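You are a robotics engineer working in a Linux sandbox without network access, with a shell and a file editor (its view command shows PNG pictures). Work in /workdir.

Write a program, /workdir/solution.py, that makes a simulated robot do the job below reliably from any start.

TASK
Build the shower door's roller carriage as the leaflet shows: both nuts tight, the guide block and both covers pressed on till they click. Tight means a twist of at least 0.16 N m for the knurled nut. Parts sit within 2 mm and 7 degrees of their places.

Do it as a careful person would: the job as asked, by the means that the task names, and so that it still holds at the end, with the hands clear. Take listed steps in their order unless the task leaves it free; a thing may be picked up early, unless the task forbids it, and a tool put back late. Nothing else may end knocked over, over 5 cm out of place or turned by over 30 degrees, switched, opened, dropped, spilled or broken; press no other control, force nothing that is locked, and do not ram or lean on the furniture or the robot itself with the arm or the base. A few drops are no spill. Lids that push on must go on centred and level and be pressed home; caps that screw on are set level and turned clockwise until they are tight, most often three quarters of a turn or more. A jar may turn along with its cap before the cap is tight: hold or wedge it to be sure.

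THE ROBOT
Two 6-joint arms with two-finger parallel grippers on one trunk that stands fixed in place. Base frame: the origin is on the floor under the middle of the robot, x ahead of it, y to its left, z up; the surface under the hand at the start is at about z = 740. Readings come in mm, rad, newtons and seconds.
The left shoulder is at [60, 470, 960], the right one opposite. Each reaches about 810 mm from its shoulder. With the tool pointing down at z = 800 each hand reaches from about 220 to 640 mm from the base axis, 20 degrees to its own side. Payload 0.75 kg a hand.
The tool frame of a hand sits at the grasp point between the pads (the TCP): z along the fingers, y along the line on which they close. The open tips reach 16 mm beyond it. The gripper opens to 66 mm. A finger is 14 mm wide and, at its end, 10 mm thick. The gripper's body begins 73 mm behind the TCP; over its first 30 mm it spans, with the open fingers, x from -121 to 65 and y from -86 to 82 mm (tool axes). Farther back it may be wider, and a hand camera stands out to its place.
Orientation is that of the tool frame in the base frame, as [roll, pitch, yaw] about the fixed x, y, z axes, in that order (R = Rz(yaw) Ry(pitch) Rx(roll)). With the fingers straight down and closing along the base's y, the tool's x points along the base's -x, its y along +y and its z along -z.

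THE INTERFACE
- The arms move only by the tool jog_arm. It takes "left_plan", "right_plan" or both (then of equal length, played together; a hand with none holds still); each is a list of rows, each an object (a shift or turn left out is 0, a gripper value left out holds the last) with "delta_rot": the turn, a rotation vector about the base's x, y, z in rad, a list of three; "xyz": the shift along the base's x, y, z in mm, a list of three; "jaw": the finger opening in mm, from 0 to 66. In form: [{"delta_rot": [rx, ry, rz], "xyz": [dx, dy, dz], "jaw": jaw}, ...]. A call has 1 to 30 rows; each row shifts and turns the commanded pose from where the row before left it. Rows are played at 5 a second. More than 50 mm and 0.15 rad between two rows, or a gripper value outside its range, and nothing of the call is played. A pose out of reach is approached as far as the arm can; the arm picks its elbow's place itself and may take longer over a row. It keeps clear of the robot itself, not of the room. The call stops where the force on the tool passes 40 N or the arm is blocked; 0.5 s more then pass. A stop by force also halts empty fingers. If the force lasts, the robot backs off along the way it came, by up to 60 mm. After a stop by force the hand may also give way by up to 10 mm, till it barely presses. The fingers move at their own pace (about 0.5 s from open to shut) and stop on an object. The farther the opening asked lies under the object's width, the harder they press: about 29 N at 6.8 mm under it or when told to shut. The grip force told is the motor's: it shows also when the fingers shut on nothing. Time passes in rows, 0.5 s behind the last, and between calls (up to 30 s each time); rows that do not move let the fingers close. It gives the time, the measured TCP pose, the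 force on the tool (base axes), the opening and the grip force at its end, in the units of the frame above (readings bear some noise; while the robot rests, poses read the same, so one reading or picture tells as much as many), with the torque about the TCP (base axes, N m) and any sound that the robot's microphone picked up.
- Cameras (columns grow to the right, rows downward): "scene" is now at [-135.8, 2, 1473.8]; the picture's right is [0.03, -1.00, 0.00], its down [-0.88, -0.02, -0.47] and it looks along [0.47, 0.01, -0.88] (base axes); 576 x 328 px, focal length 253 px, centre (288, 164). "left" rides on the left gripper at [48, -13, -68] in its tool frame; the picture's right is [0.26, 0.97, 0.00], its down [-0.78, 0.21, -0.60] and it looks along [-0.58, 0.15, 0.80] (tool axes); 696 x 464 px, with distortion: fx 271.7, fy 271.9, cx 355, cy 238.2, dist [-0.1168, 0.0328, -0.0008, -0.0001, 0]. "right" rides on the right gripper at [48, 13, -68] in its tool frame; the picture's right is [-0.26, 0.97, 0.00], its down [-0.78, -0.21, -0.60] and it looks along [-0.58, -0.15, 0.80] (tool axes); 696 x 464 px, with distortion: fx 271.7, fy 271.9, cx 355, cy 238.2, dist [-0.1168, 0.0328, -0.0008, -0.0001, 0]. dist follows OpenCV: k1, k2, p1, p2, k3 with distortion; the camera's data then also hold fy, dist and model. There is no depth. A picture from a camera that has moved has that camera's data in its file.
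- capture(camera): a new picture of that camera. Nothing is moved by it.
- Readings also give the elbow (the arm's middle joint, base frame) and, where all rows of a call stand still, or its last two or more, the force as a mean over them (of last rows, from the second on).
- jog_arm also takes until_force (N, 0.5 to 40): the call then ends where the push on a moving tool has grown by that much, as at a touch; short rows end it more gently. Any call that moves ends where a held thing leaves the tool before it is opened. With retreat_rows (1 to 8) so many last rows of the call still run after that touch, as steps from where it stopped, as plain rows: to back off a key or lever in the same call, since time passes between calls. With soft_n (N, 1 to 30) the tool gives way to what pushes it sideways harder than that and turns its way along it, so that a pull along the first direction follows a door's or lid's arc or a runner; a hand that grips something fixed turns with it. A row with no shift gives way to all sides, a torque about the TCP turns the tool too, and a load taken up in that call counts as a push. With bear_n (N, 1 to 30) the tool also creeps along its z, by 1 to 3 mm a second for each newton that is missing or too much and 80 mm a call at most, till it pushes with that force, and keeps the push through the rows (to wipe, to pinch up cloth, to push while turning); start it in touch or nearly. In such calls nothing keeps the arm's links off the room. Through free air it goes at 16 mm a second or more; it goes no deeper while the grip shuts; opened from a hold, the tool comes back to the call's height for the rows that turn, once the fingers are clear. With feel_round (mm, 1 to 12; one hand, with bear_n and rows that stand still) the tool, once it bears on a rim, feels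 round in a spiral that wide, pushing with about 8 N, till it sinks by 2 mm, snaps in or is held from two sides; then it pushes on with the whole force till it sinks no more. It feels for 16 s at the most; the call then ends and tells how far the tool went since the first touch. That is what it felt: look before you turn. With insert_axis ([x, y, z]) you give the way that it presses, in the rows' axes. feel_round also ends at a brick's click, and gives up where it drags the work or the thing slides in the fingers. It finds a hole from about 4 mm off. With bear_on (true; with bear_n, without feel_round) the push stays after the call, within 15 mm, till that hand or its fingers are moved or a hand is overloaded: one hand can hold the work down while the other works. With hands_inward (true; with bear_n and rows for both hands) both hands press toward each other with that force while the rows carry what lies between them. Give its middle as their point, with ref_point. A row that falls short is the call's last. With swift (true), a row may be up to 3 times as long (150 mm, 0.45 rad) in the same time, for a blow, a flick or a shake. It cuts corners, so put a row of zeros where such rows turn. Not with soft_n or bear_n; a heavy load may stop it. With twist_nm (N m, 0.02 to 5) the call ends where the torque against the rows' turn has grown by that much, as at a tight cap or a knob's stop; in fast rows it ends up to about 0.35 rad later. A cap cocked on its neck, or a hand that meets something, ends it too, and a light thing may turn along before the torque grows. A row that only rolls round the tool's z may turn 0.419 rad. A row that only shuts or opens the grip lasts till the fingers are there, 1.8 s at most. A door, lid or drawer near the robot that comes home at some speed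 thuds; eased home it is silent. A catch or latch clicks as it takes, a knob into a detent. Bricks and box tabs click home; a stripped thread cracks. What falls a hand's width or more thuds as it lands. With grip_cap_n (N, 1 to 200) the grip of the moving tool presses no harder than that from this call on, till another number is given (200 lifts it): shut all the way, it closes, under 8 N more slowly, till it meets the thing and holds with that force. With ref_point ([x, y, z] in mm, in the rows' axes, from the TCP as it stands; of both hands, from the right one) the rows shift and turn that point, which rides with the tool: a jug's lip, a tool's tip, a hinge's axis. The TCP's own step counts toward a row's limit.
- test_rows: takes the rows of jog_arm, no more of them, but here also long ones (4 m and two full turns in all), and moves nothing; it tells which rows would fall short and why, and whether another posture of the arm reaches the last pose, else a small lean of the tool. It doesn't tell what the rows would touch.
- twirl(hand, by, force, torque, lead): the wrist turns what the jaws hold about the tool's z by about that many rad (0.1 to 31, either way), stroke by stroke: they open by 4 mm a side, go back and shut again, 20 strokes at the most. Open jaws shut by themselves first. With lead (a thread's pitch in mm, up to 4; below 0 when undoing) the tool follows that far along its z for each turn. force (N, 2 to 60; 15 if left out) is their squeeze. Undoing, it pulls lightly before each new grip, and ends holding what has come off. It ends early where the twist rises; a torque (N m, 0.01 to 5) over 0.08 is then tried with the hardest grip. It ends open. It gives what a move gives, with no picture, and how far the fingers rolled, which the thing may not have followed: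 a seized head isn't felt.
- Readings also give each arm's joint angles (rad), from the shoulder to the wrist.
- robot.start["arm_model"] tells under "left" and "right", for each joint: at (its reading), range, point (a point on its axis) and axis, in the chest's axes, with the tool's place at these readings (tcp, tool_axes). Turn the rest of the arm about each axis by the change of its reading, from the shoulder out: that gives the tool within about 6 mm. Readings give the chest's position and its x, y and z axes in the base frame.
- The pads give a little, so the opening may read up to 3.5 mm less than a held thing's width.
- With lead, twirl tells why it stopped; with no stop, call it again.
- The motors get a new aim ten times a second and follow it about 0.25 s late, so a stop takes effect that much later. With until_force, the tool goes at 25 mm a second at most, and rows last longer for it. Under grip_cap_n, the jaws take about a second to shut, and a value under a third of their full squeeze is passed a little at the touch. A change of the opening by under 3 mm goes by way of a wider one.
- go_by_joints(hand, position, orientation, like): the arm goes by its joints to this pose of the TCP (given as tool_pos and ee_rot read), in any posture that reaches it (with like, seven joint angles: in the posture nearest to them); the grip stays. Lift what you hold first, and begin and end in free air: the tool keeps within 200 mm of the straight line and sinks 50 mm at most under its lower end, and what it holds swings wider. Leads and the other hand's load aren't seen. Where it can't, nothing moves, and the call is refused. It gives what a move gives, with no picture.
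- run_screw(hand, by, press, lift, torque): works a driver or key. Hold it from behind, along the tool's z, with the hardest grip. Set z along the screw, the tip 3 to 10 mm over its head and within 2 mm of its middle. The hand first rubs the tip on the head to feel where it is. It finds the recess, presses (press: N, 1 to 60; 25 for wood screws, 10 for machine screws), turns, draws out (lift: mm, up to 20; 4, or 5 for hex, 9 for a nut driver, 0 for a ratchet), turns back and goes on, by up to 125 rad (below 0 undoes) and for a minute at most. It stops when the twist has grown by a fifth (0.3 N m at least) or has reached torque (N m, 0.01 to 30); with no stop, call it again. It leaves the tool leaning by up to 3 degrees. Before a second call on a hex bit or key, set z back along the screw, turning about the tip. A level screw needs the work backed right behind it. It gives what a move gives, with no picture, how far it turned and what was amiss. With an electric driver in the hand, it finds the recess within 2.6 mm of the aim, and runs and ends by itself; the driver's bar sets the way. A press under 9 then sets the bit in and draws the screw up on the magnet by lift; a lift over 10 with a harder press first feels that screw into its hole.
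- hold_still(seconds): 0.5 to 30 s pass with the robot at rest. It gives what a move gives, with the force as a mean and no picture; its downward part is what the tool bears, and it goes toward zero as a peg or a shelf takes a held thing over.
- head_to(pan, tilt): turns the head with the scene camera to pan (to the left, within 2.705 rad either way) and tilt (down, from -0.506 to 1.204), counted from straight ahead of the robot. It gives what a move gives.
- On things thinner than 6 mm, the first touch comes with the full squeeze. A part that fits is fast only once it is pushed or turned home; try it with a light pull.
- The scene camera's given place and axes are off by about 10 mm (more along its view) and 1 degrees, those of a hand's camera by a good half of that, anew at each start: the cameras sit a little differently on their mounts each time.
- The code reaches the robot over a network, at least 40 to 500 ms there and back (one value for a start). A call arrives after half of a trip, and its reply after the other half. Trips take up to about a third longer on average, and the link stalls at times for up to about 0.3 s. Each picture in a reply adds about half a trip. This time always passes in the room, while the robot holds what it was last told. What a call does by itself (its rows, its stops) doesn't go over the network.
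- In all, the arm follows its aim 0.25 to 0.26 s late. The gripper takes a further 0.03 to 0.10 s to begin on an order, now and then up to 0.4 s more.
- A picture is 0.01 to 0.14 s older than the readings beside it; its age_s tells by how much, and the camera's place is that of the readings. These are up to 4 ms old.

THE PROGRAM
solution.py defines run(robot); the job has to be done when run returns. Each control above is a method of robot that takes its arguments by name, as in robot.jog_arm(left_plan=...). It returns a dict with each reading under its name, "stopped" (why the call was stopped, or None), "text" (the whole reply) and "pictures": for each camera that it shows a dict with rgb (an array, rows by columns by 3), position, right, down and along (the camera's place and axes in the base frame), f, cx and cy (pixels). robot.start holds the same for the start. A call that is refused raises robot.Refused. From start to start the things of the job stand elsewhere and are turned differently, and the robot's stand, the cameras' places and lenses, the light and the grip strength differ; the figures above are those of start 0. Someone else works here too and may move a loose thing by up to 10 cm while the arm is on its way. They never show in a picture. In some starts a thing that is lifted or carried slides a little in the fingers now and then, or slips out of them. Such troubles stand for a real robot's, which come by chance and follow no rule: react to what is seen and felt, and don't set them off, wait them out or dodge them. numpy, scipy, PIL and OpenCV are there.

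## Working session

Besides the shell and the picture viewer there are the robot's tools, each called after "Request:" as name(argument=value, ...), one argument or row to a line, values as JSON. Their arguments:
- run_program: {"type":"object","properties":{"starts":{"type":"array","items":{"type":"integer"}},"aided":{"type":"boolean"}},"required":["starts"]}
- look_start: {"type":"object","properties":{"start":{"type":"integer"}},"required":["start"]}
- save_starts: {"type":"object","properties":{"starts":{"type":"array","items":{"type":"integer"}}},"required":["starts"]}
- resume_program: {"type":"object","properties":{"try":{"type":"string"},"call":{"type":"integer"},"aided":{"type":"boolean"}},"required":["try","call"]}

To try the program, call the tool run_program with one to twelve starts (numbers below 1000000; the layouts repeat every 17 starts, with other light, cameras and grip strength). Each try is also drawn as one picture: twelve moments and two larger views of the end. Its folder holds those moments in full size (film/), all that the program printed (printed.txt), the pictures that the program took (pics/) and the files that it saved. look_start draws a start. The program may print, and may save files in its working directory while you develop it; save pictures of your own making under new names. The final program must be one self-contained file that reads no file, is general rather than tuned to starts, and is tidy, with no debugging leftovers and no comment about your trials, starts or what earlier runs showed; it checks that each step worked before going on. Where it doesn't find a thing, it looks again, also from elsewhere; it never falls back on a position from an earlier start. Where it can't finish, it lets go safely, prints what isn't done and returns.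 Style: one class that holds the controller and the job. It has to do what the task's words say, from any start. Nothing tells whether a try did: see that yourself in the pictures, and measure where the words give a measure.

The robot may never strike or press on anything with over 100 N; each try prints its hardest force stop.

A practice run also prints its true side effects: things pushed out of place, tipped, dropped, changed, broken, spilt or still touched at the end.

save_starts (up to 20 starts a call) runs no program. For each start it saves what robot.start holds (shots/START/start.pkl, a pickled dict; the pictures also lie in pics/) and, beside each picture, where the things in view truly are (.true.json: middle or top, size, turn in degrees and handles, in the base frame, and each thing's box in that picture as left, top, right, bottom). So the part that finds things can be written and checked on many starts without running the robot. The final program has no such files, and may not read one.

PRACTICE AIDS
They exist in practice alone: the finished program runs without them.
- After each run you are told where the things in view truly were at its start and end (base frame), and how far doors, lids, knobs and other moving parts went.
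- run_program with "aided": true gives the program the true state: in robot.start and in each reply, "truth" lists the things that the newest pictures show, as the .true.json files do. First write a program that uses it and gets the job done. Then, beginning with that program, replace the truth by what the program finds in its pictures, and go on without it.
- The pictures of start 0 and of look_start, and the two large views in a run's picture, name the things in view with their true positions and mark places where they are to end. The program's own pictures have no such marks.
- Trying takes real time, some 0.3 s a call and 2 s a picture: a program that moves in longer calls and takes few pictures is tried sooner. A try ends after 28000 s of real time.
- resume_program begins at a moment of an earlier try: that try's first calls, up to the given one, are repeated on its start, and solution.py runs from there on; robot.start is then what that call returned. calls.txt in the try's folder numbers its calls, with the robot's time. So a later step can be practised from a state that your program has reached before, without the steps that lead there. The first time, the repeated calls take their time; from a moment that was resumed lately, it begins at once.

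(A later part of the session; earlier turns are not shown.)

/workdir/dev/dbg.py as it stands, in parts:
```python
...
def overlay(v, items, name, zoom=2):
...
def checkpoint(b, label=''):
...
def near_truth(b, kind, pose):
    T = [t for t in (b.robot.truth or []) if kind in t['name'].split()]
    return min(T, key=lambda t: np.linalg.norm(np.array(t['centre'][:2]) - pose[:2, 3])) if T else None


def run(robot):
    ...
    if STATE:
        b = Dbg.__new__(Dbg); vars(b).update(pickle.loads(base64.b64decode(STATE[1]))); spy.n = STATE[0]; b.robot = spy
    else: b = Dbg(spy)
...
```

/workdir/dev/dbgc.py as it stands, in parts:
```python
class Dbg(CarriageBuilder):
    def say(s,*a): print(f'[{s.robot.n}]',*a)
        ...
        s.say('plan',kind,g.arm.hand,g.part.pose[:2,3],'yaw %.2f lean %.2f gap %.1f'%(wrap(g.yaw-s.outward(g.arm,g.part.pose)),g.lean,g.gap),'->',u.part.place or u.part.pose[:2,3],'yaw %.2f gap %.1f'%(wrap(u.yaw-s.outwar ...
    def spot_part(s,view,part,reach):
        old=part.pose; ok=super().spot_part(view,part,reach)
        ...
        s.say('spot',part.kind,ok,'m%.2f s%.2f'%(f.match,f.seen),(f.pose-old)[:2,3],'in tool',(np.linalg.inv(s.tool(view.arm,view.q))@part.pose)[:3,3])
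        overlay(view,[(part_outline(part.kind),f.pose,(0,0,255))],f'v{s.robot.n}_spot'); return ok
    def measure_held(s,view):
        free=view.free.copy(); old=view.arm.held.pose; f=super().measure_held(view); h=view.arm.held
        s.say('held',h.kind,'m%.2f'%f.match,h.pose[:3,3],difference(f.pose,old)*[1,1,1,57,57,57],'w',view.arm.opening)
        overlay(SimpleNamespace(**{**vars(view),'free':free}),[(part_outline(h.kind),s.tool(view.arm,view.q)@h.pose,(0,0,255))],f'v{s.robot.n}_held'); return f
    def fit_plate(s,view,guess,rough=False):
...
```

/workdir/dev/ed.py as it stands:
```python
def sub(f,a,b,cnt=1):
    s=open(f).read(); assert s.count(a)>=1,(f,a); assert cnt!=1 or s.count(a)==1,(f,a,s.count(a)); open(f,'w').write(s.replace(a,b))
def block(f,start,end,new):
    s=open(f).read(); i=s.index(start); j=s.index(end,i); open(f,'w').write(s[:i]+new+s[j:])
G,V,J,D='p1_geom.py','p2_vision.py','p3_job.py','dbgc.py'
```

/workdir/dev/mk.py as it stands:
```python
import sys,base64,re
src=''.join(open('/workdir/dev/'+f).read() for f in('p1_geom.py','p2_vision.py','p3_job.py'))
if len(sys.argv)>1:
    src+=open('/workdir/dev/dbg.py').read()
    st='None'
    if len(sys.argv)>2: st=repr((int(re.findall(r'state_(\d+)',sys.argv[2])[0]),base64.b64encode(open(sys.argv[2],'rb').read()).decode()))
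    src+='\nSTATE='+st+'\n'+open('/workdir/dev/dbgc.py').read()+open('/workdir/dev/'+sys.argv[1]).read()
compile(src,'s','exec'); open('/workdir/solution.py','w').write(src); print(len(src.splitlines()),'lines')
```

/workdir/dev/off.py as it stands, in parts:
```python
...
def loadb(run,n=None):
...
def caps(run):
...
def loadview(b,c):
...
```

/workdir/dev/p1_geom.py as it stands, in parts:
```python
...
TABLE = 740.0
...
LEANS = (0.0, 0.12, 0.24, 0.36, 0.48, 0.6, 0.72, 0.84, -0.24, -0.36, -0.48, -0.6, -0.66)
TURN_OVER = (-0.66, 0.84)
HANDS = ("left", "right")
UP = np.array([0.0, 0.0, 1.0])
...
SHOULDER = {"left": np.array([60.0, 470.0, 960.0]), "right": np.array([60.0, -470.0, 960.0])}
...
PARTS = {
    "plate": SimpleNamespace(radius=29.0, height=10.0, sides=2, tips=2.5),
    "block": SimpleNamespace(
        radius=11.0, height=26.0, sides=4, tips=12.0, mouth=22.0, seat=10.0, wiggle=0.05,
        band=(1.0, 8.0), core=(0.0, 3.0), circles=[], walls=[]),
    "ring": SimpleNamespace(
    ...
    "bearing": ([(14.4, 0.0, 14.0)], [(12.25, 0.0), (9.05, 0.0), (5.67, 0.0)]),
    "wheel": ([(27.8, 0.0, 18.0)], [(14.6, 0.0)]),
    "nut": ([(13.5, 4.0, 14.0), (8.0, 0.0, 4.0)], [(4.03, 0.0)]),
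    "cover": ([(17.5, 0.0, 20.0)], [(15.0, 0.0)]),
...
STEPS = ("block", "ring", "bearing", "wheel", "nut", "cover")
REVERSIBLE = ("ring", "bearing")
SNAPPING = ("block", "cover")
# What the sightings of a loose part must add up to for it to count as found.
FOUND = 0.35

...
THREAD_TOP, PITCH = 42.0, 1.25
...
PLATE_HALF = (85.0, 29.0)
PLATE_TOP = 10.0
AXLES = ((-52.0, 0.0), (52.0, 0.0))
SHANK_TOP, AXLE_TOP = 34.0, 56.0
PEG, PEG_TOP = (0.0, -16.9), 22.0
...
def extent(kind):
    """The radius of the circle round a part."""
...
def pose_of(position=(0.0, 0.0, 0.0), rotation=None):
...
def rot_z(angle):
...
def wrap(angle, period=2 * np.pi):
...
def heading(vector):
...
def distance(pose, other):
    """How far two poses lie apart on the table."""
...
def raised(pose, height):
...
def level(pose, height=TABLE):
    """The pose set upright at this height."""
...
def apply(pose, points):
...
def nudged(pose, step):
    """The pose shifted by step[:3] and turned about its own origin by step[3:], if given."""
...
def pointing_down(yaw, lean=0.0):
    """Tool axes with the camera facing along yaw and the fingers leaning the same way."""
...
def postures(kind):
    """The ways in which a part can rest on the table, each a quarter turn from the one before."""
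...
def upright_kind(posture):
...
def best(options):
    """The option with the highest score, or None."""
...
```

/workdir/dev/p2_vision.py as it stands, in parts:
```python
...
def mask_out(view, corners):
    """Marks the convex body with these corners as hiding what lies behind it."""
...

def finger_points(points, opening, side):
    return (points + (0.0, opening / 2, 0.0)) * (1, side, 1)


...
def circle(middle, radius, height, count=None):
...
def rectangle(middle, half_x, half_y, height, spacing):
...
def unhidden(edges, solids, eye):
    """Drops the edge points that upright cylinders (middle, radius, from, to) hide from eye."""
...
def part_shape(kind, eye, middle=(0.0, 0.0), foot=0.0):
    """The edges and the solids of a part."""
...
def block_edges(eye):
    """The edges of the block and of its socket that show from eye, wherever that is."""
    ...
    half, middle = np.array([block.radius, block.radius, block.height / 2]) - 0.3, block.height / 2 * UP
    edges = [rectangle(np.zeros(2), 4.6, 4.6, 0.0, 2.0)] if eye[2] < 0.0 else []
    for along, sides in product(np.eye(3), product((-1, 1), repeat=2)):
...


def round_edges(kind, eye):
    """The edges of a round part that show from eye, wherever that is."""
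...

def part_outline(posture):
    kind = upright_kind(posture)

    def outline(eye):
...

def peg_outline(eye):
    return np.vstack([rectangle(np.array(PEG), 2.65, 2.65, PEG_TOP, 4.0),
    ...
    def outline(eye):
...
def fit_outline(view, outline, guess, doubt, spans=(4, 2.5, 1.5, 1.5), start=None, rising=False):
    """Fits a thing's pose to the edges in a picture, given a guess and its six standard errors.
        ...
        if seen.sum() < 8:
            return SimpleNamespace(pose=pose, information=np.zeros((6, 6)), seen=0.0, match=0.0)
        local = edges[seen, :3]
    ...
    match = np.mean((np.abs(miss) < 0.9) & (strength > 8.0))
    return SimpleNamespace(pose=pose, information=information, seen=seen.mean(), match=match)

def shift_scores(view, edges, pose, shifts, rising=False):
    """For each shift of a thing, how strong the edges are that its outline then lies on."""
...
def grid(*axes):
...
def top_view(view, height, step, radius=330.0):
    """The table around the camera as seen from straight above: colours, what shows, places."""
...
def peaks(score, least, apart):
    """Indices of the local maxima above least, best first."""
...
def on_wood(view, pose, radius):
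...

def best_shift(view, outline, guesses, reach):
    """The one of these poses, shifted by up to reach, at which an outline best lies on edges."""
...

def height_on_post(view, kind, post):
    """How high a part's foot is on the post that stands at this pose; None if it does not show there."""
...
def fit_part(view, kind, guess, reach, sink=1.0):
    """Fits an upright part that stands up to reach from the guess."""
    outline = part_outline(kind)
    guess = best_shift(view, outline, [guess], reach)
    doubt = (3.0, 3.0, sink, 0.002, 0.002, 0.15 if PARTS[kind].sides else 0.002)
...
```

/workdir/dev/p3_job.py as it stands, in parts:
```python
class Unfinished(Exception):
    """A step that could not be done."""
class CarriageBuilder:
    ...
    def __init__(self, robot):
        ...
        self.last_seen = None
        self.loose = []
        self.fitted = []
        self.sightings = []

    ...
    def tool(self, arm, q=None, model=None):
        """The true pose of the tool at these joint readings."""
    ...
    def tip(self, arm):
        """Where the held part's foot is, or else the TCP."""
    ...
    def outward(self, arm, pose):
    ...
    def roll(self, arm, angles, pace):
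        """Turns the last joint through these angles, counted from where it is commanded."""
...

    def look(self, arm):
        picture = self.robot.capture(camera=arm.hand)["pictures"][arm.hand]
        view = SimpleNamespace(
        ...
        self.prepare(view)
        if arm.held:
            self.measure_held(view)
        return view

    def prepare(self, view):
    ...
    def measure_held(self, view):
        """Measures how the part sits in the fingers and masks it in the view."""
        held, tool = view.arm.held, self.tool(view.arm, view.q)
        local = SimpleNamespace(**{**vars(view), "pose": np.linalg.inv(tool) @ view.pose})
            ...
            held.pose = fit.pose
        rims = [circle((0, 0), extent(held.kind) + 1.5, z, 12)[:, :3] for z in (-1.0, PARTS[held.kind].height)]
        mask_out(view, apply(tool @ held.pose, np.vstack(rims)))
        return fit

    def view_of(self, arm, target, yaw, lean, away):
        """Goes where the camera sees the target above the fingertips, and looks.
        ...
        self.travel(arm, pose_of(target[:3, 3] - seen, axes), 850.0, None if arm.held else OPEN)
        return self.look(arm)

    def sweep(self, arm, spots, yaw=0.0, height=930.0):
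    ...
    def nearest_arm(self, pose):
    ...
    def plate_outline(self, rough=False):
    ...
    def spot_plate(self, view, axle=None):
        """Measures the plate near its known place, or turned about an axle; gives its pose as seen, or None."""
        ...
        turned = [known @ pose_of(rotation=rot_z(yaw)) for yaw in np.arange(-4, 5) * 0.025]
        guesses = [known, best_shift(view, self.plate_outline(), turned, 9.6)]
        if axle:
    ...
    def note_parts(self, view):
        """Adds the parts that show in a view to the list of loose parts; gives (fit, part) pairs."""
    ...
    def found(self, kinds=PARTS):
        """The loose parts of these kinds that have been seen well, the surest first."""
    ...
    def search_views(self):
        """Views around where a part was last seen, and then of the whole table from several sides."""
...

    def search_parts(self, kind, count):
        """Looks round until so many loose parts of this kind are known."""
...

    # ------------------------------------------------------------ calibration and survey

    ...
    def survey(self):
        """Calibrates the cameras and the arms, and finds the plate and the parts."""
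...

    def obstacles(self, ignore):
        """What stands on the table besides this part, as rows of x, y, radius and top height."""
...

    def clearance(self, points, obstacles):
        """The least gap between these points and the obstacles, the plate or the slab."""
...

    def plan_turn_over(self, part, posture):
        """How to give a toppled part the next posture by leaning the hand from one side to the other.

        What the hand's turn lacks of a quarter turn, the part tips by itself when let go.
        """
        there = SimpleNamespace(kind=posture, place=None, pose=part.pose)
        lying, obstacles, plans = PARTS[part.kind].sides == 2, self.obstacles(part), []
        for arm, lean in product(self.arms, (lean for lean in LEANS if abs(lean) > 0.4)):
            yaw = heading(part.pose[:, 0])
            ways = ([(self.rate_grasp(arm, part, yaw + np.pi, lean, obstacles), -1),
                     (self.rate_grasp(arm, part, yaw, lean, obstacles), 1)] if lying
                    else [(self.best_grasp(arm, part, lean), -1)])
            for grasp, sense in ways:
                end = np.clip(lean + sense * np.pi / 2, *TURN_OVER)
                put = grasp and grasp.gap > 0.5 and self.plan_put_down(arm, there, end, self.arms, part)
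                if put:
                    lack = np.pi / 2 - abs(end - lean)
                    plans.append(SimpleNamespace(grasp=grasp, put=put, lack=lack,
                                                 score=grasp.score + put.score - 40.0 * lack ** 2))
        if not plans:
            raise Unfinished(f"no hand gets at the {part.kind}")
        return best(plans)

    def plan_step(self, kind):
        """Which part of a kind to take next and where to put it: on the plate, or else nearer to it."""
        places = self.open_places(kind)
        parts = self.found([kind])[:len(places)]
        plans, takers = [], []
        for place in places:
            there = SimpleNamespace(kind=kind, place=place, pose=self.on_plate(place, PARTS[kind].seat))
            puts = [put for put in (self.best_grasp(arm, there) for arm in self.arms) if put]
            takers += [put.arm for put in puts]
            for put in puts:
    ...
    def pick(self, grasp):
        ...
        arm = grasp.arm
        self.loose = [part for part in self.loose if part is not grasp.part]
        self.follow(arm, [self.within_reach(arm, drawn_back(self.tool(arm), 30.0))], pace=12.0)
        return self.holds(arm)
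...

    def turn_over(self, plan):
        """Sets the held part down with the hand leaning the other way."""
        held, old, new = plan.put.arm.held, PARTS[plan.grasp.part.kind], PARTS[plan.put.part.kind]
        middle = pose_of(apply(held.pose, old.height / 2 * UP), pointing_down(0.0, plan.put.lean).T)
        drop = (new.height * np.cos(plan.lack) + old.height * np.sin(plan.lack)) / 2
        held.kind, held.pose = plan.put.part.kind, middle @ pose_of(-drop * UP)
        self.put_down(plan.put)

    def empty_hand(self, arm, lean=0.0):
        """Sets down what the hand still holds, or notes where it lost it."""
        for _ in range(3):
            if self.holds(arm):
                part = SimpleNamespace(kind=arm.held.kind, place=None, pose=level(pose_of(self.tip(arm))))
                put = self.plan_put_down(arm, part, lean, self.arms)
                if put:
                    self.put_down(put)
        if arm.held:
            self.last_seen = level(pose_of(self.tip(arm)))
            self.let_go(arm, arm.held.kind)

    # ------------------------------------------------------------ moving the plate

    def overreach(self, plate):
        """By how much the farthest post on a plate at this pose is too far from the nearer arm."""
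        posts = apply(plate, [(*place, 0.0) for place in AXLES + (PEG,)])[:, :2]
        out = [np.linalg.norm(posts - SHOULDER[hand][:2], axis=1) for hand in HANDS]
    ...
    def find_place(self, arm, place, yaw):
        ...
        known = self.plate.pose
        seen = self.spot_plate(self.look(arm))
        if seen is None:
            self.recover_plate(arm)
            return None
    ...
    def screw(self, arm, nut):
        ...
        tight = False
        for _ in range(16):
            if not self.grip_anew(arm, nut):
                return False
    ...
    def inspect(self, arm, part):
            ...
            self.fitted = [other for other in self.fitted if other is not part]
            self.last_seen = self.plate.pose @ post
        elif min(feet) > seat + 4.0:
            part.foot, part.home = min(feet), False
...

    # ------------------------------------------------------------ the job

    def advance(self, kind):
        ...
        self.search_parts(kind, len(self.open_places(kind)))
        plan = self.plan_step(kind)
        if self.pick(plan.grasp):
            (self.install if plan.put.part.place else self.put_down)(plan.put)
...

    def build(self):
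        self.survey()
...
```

View /tmp/a.png

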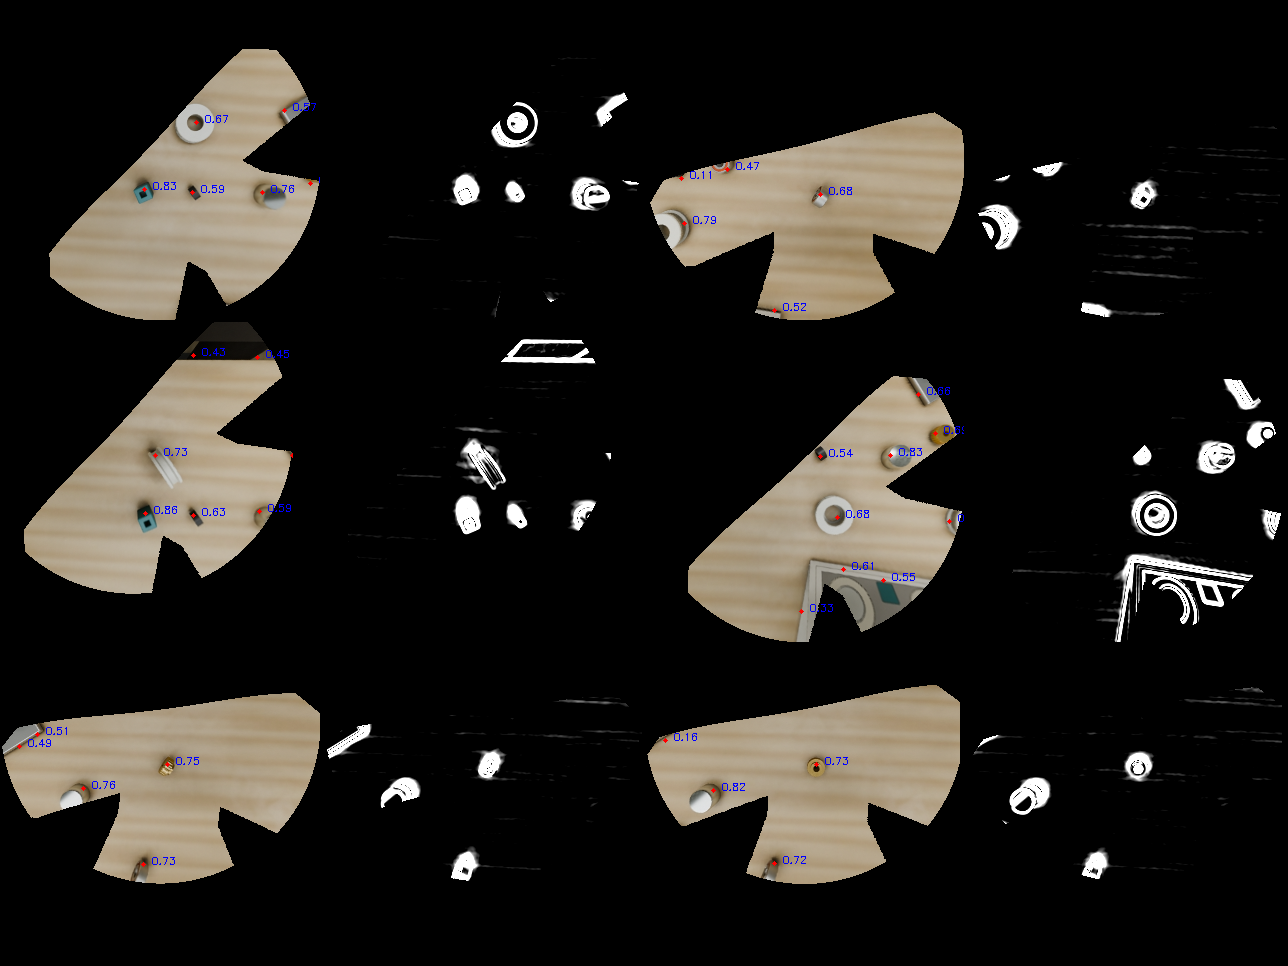

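```bash
cd /workdir/dev; export OMP_NUM_THREADS=1
python3 - <<'E'
from ed import *
sub(G,'''"wheel": ([(27.8, 0.0, 18.0)], [(14.6, 0.0)]),''','''"wheel": ([(27.8, 0.0, 18.0)], [(14.8, 0.0)]),''')
sub(G,'''"nut": ([(13.5, 4.0, 14.0), (8.0, 0.0, 4.0)], [(4.03, 0.0)]),''','''"nut": ([(13.5, 4.0, 14.0), (8.0, 0.0, 4.0)], [(4.6, 0.0)]),''')
sub(V,"rectangle(np.zeros(2), 4.6, 4.6, 0.0, 2.0)","rectangle(np.zeros(2), 4.3, 4.3, 0.0, 2.0)")
sub(V,"return SimpleNamespace(pose=pose, information=np.zeros((6, 6)), seen=0.0, match=0.0)","return SimpleNamespace(pose=pose, information=np.zeros((6, 6)), seen=0.0, match=0.0, points=0)")
sub(V,"return SimpleNamespace(pose=pose, information=information, seen=seen.mean(), match=match)","return SimpleNamespace(pose=pose, information=information, seen=seen.mean(), match=match, points=seen.sum())")
block(V,"def best_shift(","def height_on_post",'''def best_shift(views, outline, guesses, reach):
    """The one of these poses, shifted by up to reach, at which an outline best lies on edges."""
    steps = np.arange(-reach, reach + 0.1, 0.8)
    shifts = grid(steps, steps, [0.0]).reshape(-1, 3)
    scores = np.array([sum(shift_scores(view, outline(apply(np.linalg.inv(guess), view.pose[:3, 3])), guess, shifts)
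                           for view in views) for guess in guesses])
    guess, shift = np.unravel_index(scores.argmax(), scores.shape)
    return nudged(guesses[guess], shifts[shift])


''')
sub(V,"guess = best_shift(view, outline, [guess], reach)","guess = best_shift([view], outline, [guess], reach)")
sub(J,"best_shift(view, self.plate_outline()","best_shift([view], self.plate_outline()",2)
s=open(V).read()
s+='''

def find_things(view):
    """Rough poses of whatever stands out from the wood by its edges."""
    colours, valid, places = top_view(view, 12.0, 1.5, 240.0)
    soft = cv2.GaussianBlur(np.log(colours + 20.0), (0, 0), 0.8)
    slope = np.sqrt((cv2.Sobel(soft, -1, 0, 1) ** 2 + cv2.Sobel(soft, -1, 1, 0) ** 2).sum(-1)) / 8
    edgy = np.clip((slope - 0.03) / 0.05, 0.0, 1.0) * cv2.erode(np.float32(valid), np.ones((5, 5)))
    return [level(pose_of(places[index])) for index in peaks(cv2.GaussianBlur(edgy, (0, 0), 7.0), 0.35, 21)]


def fit_postures(views, kind, spot, reach):
    """Fits a part near a spot to several views at once, in each way in which it can rest there."""
    for posture in postures(kind):
        sides = PARTS[posture].sides
        yaws = np.arange(24 // sides if sides else 1) * np.pi / 12
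        turned = [spot @ pose_of(rotation=rot_z(yaw)) for yaw in yaws]
        guess = best_shift(views, part_outline(posture), turned, reach)
        for yaw in (0.0, np.pi)[:2 if sides == 2 else 1]:
            fits = [fit_part(view, posture, guess @ pose_of(rotation=rot_z(yaw)), 1.6, sink=0.03) for view in views]
            points = sum(fit.points for fit in fits) + 1.0
            match = sum(fit.match * fit.points for fit in fits) / points
            pose = level(max(fits, key=lambda fit: fit.match * fit.seen).pose, spot[2, 3])
            yield SimpleNamespace(kind=posture, pose=pose, match=match, score=(match - 0.4) * points)
'''
open(V,'w').write(s)
E
cat > /tmp/t.py <<'E'
exec(open('/workdir/dev/off.py').read())
run='024_start12'; b=loadb(run,77); C=caps(run)
for a in b.arms: a.held=None
tagged=[(n,c) for n,c in C.items() if c.tag]
for i in range(0,len(tagged),4):
    V=[loadview(b,c) for n,c in tagged[i:i+4]]
    p,x,y,yaw=tagged[i][1].tag.split('|'); pose=pose_of((float(x),float(y),TABLE),rot_z(float(yaw))); kind=upright_kind(p)
    spot=min(find_things(V[3]),key=lambda s:distance(s,pose))
    t=time.time(); q=list(fit_postures(V[3:],kind,spot,16.)); print(p,'spot off',(spot-pose)[:2,3],'%.1fs'%(time.time()-t))
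    show=lambda q:print('    ',' | '.join('%s m%.2f s%.0f %s %.0f'%(f.kind.split()[0],f.match,f.score,(f.pose-pose)[:2,3].round(0),np.degrees(wrap(heading(f.pose[:,0])-float(yaw)))) for f in q))
    show(q)
    spot=level(pose_of(best(q).pose[:3,3]))
    t=time.time(); q=list(fit_postures(V[:3],kind,spot,12.)); show(q)
    print('     others',[(k,'m%.2f s%.0f'%(f.match,f.score),f.kind.split()[0]) for k in STEPS if k!=kind for f in [best(fit_postures(V[:3],k,spot,12.))]],'%.1fs'%(time.time()-t))
E
python3 /tmp/t.py
```

```text
lying block spot off [-10.3  -3.3] 1.0s
     block m0.46 s4 [-0.  3.] -97 | lying m0.95 s59 [1. 3.] 0 | lying m0.94 s44 [0. 4.] -180 | upturned m0.46 s7 [0. 2.] -86
     block m0.65 s47 [1. 2.] -89 | lying m0.91 s117 [1. 4.] 0 | lying m0.84 s102 [1. 4.] -180 | upturned m0.44 s12 [1. 4.] -90
     others [('ring', 'm0.35 s-10', 'lying'), ('bearing', 'm0.45 s22', 'lying'), ('wheel', 'm0.23 s-61', 'lying'), ('nut', 'm0.45 s18', 'lying'), ('cover', 'm0.45 s14', 'lying')] 6.5s
upturned block spot off [-2.36 -5.  ] 0.7s
     block m0.94 s35 [ 1. -2.] -91 | lying m0.72 s20 [ 3. -3.] -0 | lying m0.72 s20 [ 3. -3.] 180 | upturned m0.93 s57 [ 1. -2.] -91
     block m0.91 s96 [ 1. -2.] -91 | lying m0.55 s41 [ 3. -3.] -1 | lying m0.53 s39 [ 3. -3.] 179 | upturned m0.89 s145 [ 1. -2.] -91
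     others [('ring', 'm0.43 s6', 'lying'), ('bearing', 'm0.46 s24', 'lying'), ('wheel', 'm0.16 s-60', 'wheel'), ('nut', 'm0.36 s-7', 'nut'), ('cover', 'm0.33 s-18', 'lying')] 7.0s
lying ring spot off [ 1.81 -0.09] 0.3s
     ring m0.25 s-11 [4. 4.] -123 | lying m0.89 s34 [3. 3.] 1 | lying m0.89 s34 [3. 3.] -179
     ring m0.30 s-20 [4. 1.] -123 | lying m0.82 s86 [3. 3.] 0 | lying m0.82 s86 [3. 3.] -180
     others [('block', 'm0.27 s-23', 'block'), ('bearing', 'm0.30 s-40', 'lying'), ('wheel', 'm0.09 s-77', 'wheel'), ('nut', 'm0.31 s-27', 'lying'), ('cover', 'm0.16 s-35', 'cover')] 6.4s
lying bearing spot off [-13.31   6.83] 0.8s
     bearing m0.33 s-9 [-7.  8.] -61 | lying m0.61 s29 [-11.   7.] -3 | lying m0.61 s29 [-11.   7.] 177
     bearing m0.28 s-42 [-12.   6.] -61 | lying m0.62 s90 [-11.   6.] -3 | lying m0.62 s91 [-11.   6.] 177
     others [('block', 'm0.42 s6', 'lying'), ('ring', 'm0.51 s23', 'lying'), ('wheel', 'm0.15 s-63', 'wheel'), ('nut', 'm0.51 s33', 'lying'), ('cover', 'm0.21 s-28', 'cover')] 6.7s
lying wheel spot off [-11.1 -13.2] 0.7s
     wheel m0.21 s-16 [5. 0.] 56 | lying m0.84 s56 [ 2. -4.] -180 | lying m0.85 s55 [ 2. -4.] 0 | upturned m0.11 s-35 [3. 2.] 56
     wheel m0.20 s-49 [ 4. -3.] 56 | lying m0.43 s12 [ 0. -5.] 175 | lying m0.57 s63 [ 2. -4.] -1 | upturned m0.13 s-94 [ 2. -3.] 56
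     others [('block', 'm0.26 s-27', 'block'), ('ring', 'm0.35 s-9', 'lying'), ('bearing', 'm0.32 s-32', 'lying'), ('nut', 'm0.34 s-20', 'lying'), ('cover', 'm0.36 s-11', 'lying')] 6.9s
upturned wheel spot off [2.79 4.89] 0.7s
     wheel m0.67 s22 [-2. -1.] -89 | lying m0.22 s-22 [-6.  1.] 60 | lying m0.19 s-27 [-6.  1.] -120 | upturned m0.84 s53 [-1. -1.] -89
     wheel m0.65 s62 [-1. -0.] -89 | lying m0.17 s-83 [-4.  3.] 46 | lying m0.16 s-89 [-4.  3.] -133 | upturned m0.81 s144 [-1. -0.] -89
     others [('block', 'm0.39 s-3', 'lying'), ('ring', 'm0.29 s-22', 'lying'), ('bearing', 'm0.27 s-45', 'bearing'), ('nut', 'm0.36 s-7', 'nut'), ('cover', 'm0.34 s-8', 'cover')] 7.0s
lying nut spot off [-4.8   1.01] 0.6s
     nut m0.41 s0 [-3.  6.] 127 | lying m0.46 s7 [-4. -1.] -172 | lying m0.72 s29 [-2.  1.] 2 | upturned m0.44 s4 [-2. -1.] 127
     nut m0.45 s8 [-4. -2.] 127 | lying m0.48 s28 [-4. -3.] -178 | lying m0.39 s-3 [-3. -1.] 8 | upturned m0.37 s-12 [-1.  4.] 127
     others [('block', 'm0.38 s-7', 'upturned'), ('ring', 'm0.54 s29', 'ring'), ('bearing', 'm0.43 s13', 'lying'), ('wheel', 'm0.17 s-58', 'wheel'), ('cover', 'm0.22 s-26', 'cover')] 6.6s
upturned nut spot off [-5.6   5.32] 0.6s
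     nut m0.63 s13 [-1.  5.] 108 | lying m0.51 s13 [-8.  5.] 110 | lying m0.41 s1 [-6.  6.] -77 | upturned m0.74 s40 [0. 5.] 108
     nut m0.59 s33 [-1.  5.] 108 | lying m0.40 s-0 [3. 3.] -149 | lying m0.32 s-25 [1. 4.] 31 | upturned m0.66 s90 [0. 5.] 108
     others [('block', 'm0.38 s-4', 'lying'), ('ring', 'm0.51 s22', 'ring'), ('bearing', 'm0.39 s-3', 'bearing'), ('wheel', 'm0.16 s-59', 'wheel'), ('cover', 'm0.21 s-27', 'cover')] 6.7s
```

```bash
cd /workdir/dev; export OMP_NUM_THREADS=1
python3 - <<'E'
from ed import *
block(V,"def part_outline(posture):","def peg_outline",'''def whole_outline(posture):
    """The outline of a part with all that may show of it in this posture."""
    kind = upright_kind(posture)
    lie = np.eye(4) if posture == kind else PARTS[posture].lie

    def outline(eye):
        eye = apply(np.linalg.inv(lie), eye)
        edges = block_edges(eye) if kind == "block" else round_edges(kind, eye)
        return np.hstack([apply(lie, edges[:, :3]), edges[:, 3:] @ lie[:3, :3].T])
    return outline


def part_outline(posture):
    """The outline of a part, with only its clearest edges if it is upright."""
    def outline(eye):
        edges, solids = part_shape(posture, eye)
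        return unhidden(np.vstack(edges), solids, eye)
    return outline if posture in STEPS else whole_outline(posture)


''')
s=open(V).read(); s=s[:s.index("def fit_postures")]
s+='''def fit_postures(views, kind, spot, reach):
    """Fits a part near a spot to several views at once, in each way in which it can rest there."""
    for posture in postures(kind):
        outline, sides = whole_outline(posture), PARTS[posture].sides
        doubt = (1.0, 1.0, 0.03, 0.002, 0.002, 0.1 if sides else 0.002)
        for yaw in np.arange({0: 1, 2: 24, 4: 6}[sides]) * np.pi / 12:
            guess = best_shift(views, outline, [spot @ pose_of(rotation=rot_z(yaw))], reach)
            fits = [fit_outline(view, outline, guess, doubt, (2.5, 1.5, 1.5)) for view in views]
            points = sum(fit.points for fit in fits) + 1.0
            match = sum(fit.match * fit.points for fit in fits) / points
            pose = level(max(fits, key=lambda fit: fit.match * fit.seen).pose, spot[2, 3])
            yield SimpleNamespace(kind=posture, pose=pose, match=match, score=(match - 0.4) * points)
'''
open(V,'w').write(s)
E
cat > /tmp/t.py <<'E'
exec(open('/workdir/dev/off.py').read())
run=sys.argv[1]; b=loadb(run); C=caps(run)
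for a in b.arms: a.held=None
tagged=[(n,c) for n,c in C.items() if c.tag]
def groups(q):
    q=list(q); out=[]
    for p in dict.fromkeys(f.kind for f in q):
        f=best(g for g in q if g.kind==p); out.append(f)
        if p.startswith('lying') and upright_kind(p) not in REVERSIBLE: out.append(best(g for g in q if g.kind==p and g.pose[:2,0]@f.pose[:2,0]<0))
    return out
for i in range(0,len(tagged),4):
    V=[loadview(b,c) for n,c in tagged[i:i+4]]
    p,x,y,yaw=tagged[i][1].tag.split('|'); pose=pose_of((float(x),float(y),TABLE),rot_z(float(yaw))); kind=upright_kind(p)
    spot=min(find_things(V[3]),key=lambda s:distance(s,pose))
    t=time.time(); q=groups(fit_postures(V[3:],kind,spot,16.)); print(p,'spot off',(spot-pose)[:2,3],'%.1fs'%(time.time()-t))
    show=lambda q:print('    ',' | '.join('%s m%.2f s%.0f %s %.0f'%(f.kind.split()[0],f.match,f.score,(f.pose-pose)[:2,3].round(0),np.degrees(wrap(heading(f.pose[:,0])-float(yaw)))) for f in q))
    show(q)
    spot=level(pose_of(best(q).pose[:3,3]))
    t=time.time(); q=groups(fit_postures(V[:3],kind,spot,12.)); show(q)
E
cp /tmp/t.py post.py; python3 post.py 024_start12
```

```text
lying block spot off [-10.3  -3.3] 1.5s
     block m0.57 s14 [0. 2.] -86 | lying m0.95 s59 [1. 3.] 0 | lying m0.95 s45 [0. 4.] 179 | upturned m0.44 s5 [0. 2.] -86
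     block m0.64 s50 [1. 2.] -89 | lying m0.90 s115 [1. 4.] 0 | lying m0.82 s98 [1. 4.] -180 | upturned m0.47 s21 [1. 2.] -89
upturned block spot off [-2.36 -5.  ] 1.4s
     block m0.93 s43 [ 1. -2.] -91 | lying m0.70 s32 [ 1. -0.] -1 | lying m0.72 s20 [ 3. -3.] 180 | upturned m0.94 s58 [ 1. -2.] -91
     block m0.93 s120 [ 1. -2.] -91 | lying m0.55 s45 [ 3. -3.] 179 | lying m0.56 s38 [ 3. -3.] 86 | upturned m0.92 s156 [ 1. -2.] -91
lying ring spot off [ 1.81 -0.09] 0.8s
     ring m0.25 s-11 [4. 3.] -123 | lying m0.90 s35 [3. 3.] 1
     ring m0.26 s-28 [3. 3.] -123 | lying m0.81 s85 [3. 3.] 0
lying bearing spot off [-13.31   6.83] 1.9s
     bearing m0.28 s-16 [-8.  9.] -61 | lying m0.62 s30 [-11.   7.] -3
     bearing m0.26 s-54 [-12.   7.] -61 | lying m0.67 s110 [-10.   6.] -3
lying wheel spot off [-11.1 -13.2] 1.4s
     wheel m0.19 s-25 [ 4. -0.] 56 | lying m0.87 s60 [ 2. -4.] -180 | lying m0.80 s50 [ 0. -5.] 1 | upturned m0.11 s-35 [3. 2.] 56
     wheel m0.14 s-89 [ 5. -3.] 56 | lying m0.55 s56 [ 2. -4.] -1 | lying m0.42 s6 [ 3. -4.] 180 | upturned m0.14 s-92 [ 2. -3.] 56
upturned wheel spot off [2.79 4.89] 1.5s
     wheel m0.70 s36 [-1. -1.] -89 | lying m0.34 s-7 [-1. -4.] -149 | lying m0.27 s-11 [-1. -3.] 47 | upturned m0.83 s52 [-1. -1.] -89
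     wheel m0.69 s96 [-1. -0.] -89 | lying m0.19 s-52 [ 2. -1.] -73 | lying m0.17 s-57 [ 2. -1.] 108 | upturned m0.81 s143 [-1. -0.] -89
lying nut spot off [-4.8   1.01] 1.3s
     nut m0.45 s4 [-2.  6.] 127 | lying m0.73 s30 [-2.  1.] 2 | lying m0.57 s20 [-2.  1.] 157 | upturned m0.47 s8 [-2. -1.] 127
     nut m0.40 s-1 [-4. -2.] 127 | lying m0.69 s85 [-1.  1.] 2 | lying m0.44 s13 [-3. -2.] -172 | upturned m0.36 s-15 [-2.  2.] 127
upturned nut spot off [-5.6   5.32] 1.2s
     nut m0.67 s20 [-1.  5.] 108 | lying m0.52 s14 [-5.  9.] 50 | lying m0.51 s13 [-5. -0.] 155 | upturned m0.75 s42 [0. 5.] 108
     nut m0.58 s38 [-0.  5.] 108 | lying m0.43 s9 [-0.  4.] -175 | lying m0.34 s-17 [-1.  3.] 2 | upturned m0.65 s89 [0. 5.] 108
```

```bash
cd /workdir/dev; export OMP_NUM_THREADS=1
python3 - <<'E'
from ed import *
sub(G,'''# What the sightings of a loose part must add up to for it to count as found.
FOUND = 0.35''','''# What the sightings of a loose part must add up to for it to count as found, and what a close
# study from three sides counts.
FOUND, STUDIED = 0.35, 100.0''')
sub(J,'''        self.loose = []
        self.fitted = []
''','''        self.dropped = set()
        self.loose = []
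        self.fitted = []
''')
sub(J,'''    def look(self, arm):
''','''    def look(self, arm, measure=False):
        """A view by this hand's camera; it can also measure how a held part sits in the fingers."""
''')
sub(J,'''        if arm.held:
            self.measure_held(view)
        return view
''','''        if measure:
            self.measure_held(view)
        if arm.held:
            mask_cylinder(view, self.tool(arm) @ arm.held.pose, extent(arm.held.kind) + 1.5,
                          PARTS[arm.held.kind].height)
        return view
''')
sub(J,'''        """Measures how the part sits in the fingers and masks it in the view."""
''','')
sub(J,'''        rims = [circle((0, 0), extent(held.kind) + 1.5, z, 12)[:, :3] for z in (-1.0, PARTS[held.kind].height)]
        mask_out(view, apply(tool @ held.pose, np.vstack(rims)))
''','')
sub(V,'''def finger_points(''','''def mask_cylinder(view, foot, radius, height):
    mask_out(view, apply(foot, np.vstack([circle((0, 0), radius, z, 12)[:, :3] for z in (-1.0, height)])))


def finger_points(''')
sub(J,"seen = self.spot_plate(self.look(arm))\n        if seen is None:\n            self.recover_plate","seen = self.spot_plate(self.look(arm, measure=True))\n        if seen is None:\n            self.recover_plate")
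block(J,"    def search_parts(","    # ------------------------------------------------------------ calibration and survey",'''    def strays(self, view, kind):
        """The spots in a view, apart from the known things, where a part of this kind may rest in any posture."""
        rest = SimpleNamespace(**{**vars(view), "free": view.free.copy()})
        for x, y, radius, top in self.obstacles(evidence=2.5 * FOUND):
            mask_cylinder(rest, pose_of((x, y, TABLE)), radius + 3.0, top + 2.0)
        corners = np.array([(-1, -1), (1, -1), (1, 1), (-1, 1)])
        for ends in zip(corners, np.roll(corners, 1, 0)):
            mask_out(rest, apply(self.plate.pose, [(*(end * np.add(PLATE_HALF, out)), z) for end in ends
                                                   for out, z in ((-4.0, PLATE_TOP), (3.0, PLATE_TOP), (3.0, 0.0))]))
        for spot in find_things(rest):
            off = self.off_plate(spot[:3, 3])
            if off < 30.0 or on_wood(view, spot, PARTS[kind].radius):
                fit = best(fit_postures([view], kind, raised(spot, PLATE_TOP * (off < 0.0)), 16.0))
                if fit.match > 0.5:
                    yield level(pose_of(fit.pose[:3, 3]), fit.pose[2, 3])

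    def identify(self, spot):
        """Looks at a spot from three sides, and lists the part that rests there in its posture."""
        views = [self.view_of(self.nearest_arm(spot), spot, yaw, 0.0, 170.0) for yaw in (-1.7, 0.0, 1.7)]
        fit = best(fit for kind in STEPS for fit in fit_postures(views, kind, spot, 12.0))
        if fit.score > 35.0:
            self.forget(fit.pose)
            self.loose.append(SimpleNamespace(kind=fit.kind, place=None, pose=fit.pose, evidence=STUDIED))

    def forget(self, spot):
        self.loose = [part for part in self.loose if distance(part.pose, spot) > 18.0]

    def search_parts(self, kind, count):
        """Looks round until so many loose parts of this kind are known, upright or not.

        Once a part of this kind has been dropped, one that seems upright may be upside down.
        """
        views, spots, tried = self.search_views(), iter(()), []
        while True:
            for part in self.found([kind]):
                if kind in self.dropped and part.evidence < STUDIED:
                    part.evidence += STUDIED
                    self.identify(part.pose)
            if len(self.found(postures(kind))) >= count:
                return
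            spot = next(spots, None)
            if spot is None:
                view = next(views, None)
                if view is None:
                    raise Unfinished(f"a {kind} was not found")
                self.note_parts(view)
                spots = self.strays(view, kind)
            elif all(distance(spot, other) > 20.0 for other in tried):
                tried.append(spot)
                self.identify(spot)

''')
block(J,"    def obstacles(","    def clearance(",'''    def obstacles(self, ignore=None, evidence=FOUND):
        """What stands on the table besides this part, as rows of x, y, radius and top height."""
        posts = [(place, 5.0, AXLE_TOP) for place in AXLES] + [(PEG, 6.0, PEG_TOP)]
        posts += [(part.place, extent(part.kind), part.foot + PARTS[part.kind].height) for part in self.fitted]
        rows = [(*self.on_plate(place, 0.0)[:2, 3], radius, top) for place, radius, top in posts
                if ignore is None or place != ignore.place]
        rows += [(*part.pose[:2, 3], extent(part.kind), PARTS[part.kind].height)
                 for part in self.found() if part is not ignore and part.evidence > evidence]
        return np.array(rows)

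''')
block(J,"    def plan_turn_over(","    def plan_step(",'''    def plan_turn_over(self, part, posture):
        """How to give a part the next posture by leaning the hand from one side to the other, or None.

        What the hand's turn lacks of a quarter turn, the part tips by itself when let go.
        """
        there, plans = SimpleNamespace(kind=posture, place=None, pose=part.pose), []
        for arm, lean in product(self.arms, LEANS):
            end = min(LEANS) if lean > 0.0 else max(LEANS)
            lack = np.pi / 2 - abs(end - lean)
            if lack > (0.45 if posture in STEPS else 0.2):
                continue
            if PARTS[part.kind].sides == 2:
                yaws = heading(part.pose[:, 0]) + np.pi * np.array([lean > 0.0, lean < 0.0])
                grasp = best(self.rate_grasp(arm, part, yaw, lean, self.obstacles(part))
                             for yaw in yaws[:1 + (posture in REVERSIBLE)])
            else:
                grasp = self.best_grasp(arm, part, lean)
            put = grasp and grasp.gap > 0.5 and self.plan_put_down(arm, there, end, self.arms, part)
            if put:
                plans.append(SimpleNamespace(grasp=grasp, put=put, lack=lack,
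                                             score=grasp.score + put.score - 40.0 * lack ** 2))
        return best(plans)

    def plan_righting(self, part):
        """How to turn a toppled part towards upright, or else bring it where that can be done."""
        ways = postures(upright_kind(part.kind))
        plan = self.plan_turn_over(part, ways[ways.index(part.kind) - 1]) or self.plan_relay(part, self.arms)
        if plan is None:
            raise Unfinished(f"no hand gets at the {part.kind}")
        return plan

''')
sub(G,"TURN_OVER = (-0.66, 0.84)\n","")
sub(J,"        self.loose = [part for part in self.loose if part is not grasp.part]\n","        self.forget(grasp.part.pose)\n")
block(J,"    def turn_over(","    # ------------------------------------------------------------ moving the plate",'''    def turn_over(self, plan):
        """Takes the held part as having the posture that it gets when the hand leans the other way."""
        held, old, new = plan.put.arm.held, PARTS[plan.grasp.part.kind], PARTS[plan.put.part.kind]
        axes = pointing_down(np.pi * (plan.grasp.lean > 0.0), plan.put.lean).T
        middle = pose_of(apply(held.pose, old.height / 2 * UP), axes)
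        drop = (new.height * np.cos(plan.lack) + old.height * np.sin(plan.lack)) / 2
        held.kind, held.pose = plan.put.part.kind, middle @ pose_of(-drop * UP)

    def empty_hand(self, arm, lean=0.0):
        """Sets down what the hand still holds, or notes where it lost it."""
        for _ in range(3):
            if self.holds(arm):
                part = SimpleNamespace(kind=arm.held.kind, place=None, pose=level(pose_of(self.tip(arm))))
                put = self.plan_put_down(arm, part, lean, self.arms)
                if put:
                    self.put_down(put)
        if arm.held:
            self.note_loss(arm.held.kind, level(pose_of(self.tip(arm))))
            self.let_go(arm, arm.held.kind)

    def note_loss(self, kind, spot):
        self.last_seen = spot
        self.dropped.add(upright_kind(kind))

''')
sub(J,"            self.last_seen = self.plate.pose @ post\n","            self.note_loss(part.kind, self.plate.pose @ post)\n")
block(J,"            self.look(arm)\n            if self.enter(","    # ------------------------------------------------------------ the job",'''            self.look(arm, measure=True)
            if self.enter(arm, target[:3, 3] + PARTS[kind].mouth * UP, 12) or not self.holds(arm):
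                foot = THREAD_TOP if kind == "nut" else PARTS[kind].seat
                self.fitted.append(SimpleNamespace(kind=kind, place=place, foot=foot, home=False))
                self.finish(arm, self.fitted[-1], target, put.yaw)
                return

''')
block(J,"        plan = self.plan_step(kind)\n        if self.pick","    def build(",'''        toppled_parts = self.found(postures(kind)[1:])
        plan = self.plan_righting(toppled_parts[0]) if toppled_parts else self.plan_step(kind)
        if self.pick(plan.grasp):
            if plan.put.part.kind != plan.grasp.part.kind:
                self.turn_over(plan)
            (self.install if plan.put.part.place else self.put_down)(plan.put)
        self.empty_hand(plan.put.arm, plan.put.lean)

''')
sub(J,"            for _ in range(16):\n                if self.open_places(kind):","            for _ in range(24):\n                if self.open_places(kind):")
# debug
sub(D,"""    def spot_part(s,""","""    def plan_righting(s,part):
        p=super().plan_righting(part); g,u=p.grasp,p.put
        s.say('RIGHT',part.kind,'->',u.part.kind,g.arm.hand,g.part.pose[:3,3],'yaw %.2f lean %.2f gap %.1f'%(wrap(g.yaw-s.outward(g.arm,g.part.pose)),g.lean,g.gap),u.part.pose[:2,3],'yaw %.2f lean %.2f gap %.1f'%(wrap(u.yaw-s.outward(u.arm,u.part.pose)),u.lean,u.gap)); return p
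    def identify(s,spot):
        global fit_postures
        orig=fit_postures; Q=[]; W=[]
        def spy(views,*a):
            W[:]=views
            for f in orig(views,*a): Q.append(f); yield f
        fit_postures=spy; s.robot.tag='identify|%.1f|%.1f|%.1f'%tuple(spot[:3,3])
        try: super().identify(spot)
        finally: fit_postures=orig; s.robot.tag=''
        top=sorted((best(f for f in Q if f.kind==k) for k in {f.kind for f in Q}),key=lambda f:-f.score)[:4]
        T=sorted(s.robot.truth or [],key=lambda t:np.linalg.norm(np.array(t['centre'][:2])-spot[:2,3]))[:1]
        s.say('IDENTIFY',spot[:3,3],' | '.join('%s m%.2f s%.0f'%(f.kind,f.match,f.score) for f in top),top[0].pose[:2,3],'%.0f'%np.degrees(heading(top[0].pose[:,0])),'truth',[(t['name'],t['centre'],t['tilt']) for t in T])
        for i,v in enumerate(W): overlay(v,[(whole_outline(top[0].kind),top[0].pose,(0,0,255))],f'v{s.robot.n}_id{i}')
    def spot_part(s,""")
sub(D,"""        free=view.free.copy(); old=view.arm.held.pose;""","""        old=view.arm.held.pose;""")
sub(D,"overlay(SimpleNamespace(**{**vars(view),'free':free}),","overlay(view,")
sub('dbg.py',"spy.n = STATE[0]; b.robot = spy","spy.n = STATE[0]; b.robot = spy; vars(b).setdefault('dropped', set())")
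sub('dbg.py',"if kind in t['name'].split()]","if upright_kind(kind) in t['name'].split()]")
E
cat > e11.py <<'E'
def views(b,arm,part):
    b.robot.tag=f'{part.kind}|{part.pose[0,3]:.1f}|{part.pose[1,3]:.1f}|{heading(part.pose[:,0]):.3f}'
    for yaw,away in ((-1.7,170),(0,170),(1.7,170),(0.5,230)): b.view_of(arm,part.pose,yaw,0.0,away)
    b.robot.tag=''
def main(b):
    b.survey()
    real=[p for p in b.found()]
    for kind in KINDS:
        part=min([p for p in real if p.kind==kind],key=lambda p:distance(p.pose,pose_of(SHOULDER[b.nearest_arm(p.pose).hand])))
        views(b,b.nearest_arm(part.pose),part)
        for posture in postures(kind)[1:]:
            plan=b.plan_turn_over(part,posture)
            if not plan: b.say('no plan',posture); break
            g,u=plan.grasp,plan.put
            b.say('TURN',part.kind,'->',posture,g.arm.hand,g.part.pose[:2,3],'yaw %.2f lean %.2f gap %.1f'%(wrap(g.yaw-b.outward(g.arm,g.part.pose)),g.lean,g.gap),u.part.pose[:2,3],'yaw %.2f lean %.2f gap %.1f lack %.2f'%(wrap(u.yaw-b.outward(u.arm,u.part.pose)),u.lean,u.gap,plan.lack))
            if not b.pick(g): b.say('pick failed'); b.empty_hand(g.arm); break
            b.turn_over(plan); b.put_down(u); b.empty_hand(g.arm,u.lean)
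            part=u.part
            if posture.startswith('lying'):
                keep=part.pose; part.pose=keep@pose_of(rotation=rot_z(np.pi)); views(b,g.arm,part); part.pose=keep
            else: views(b,g.arm,part)
            checkpoint(b)
KINDS=('cover','wheel','nut','block','bearing','ring')
E
python3 mk.py e11.py
```

```text
2003 lines
```

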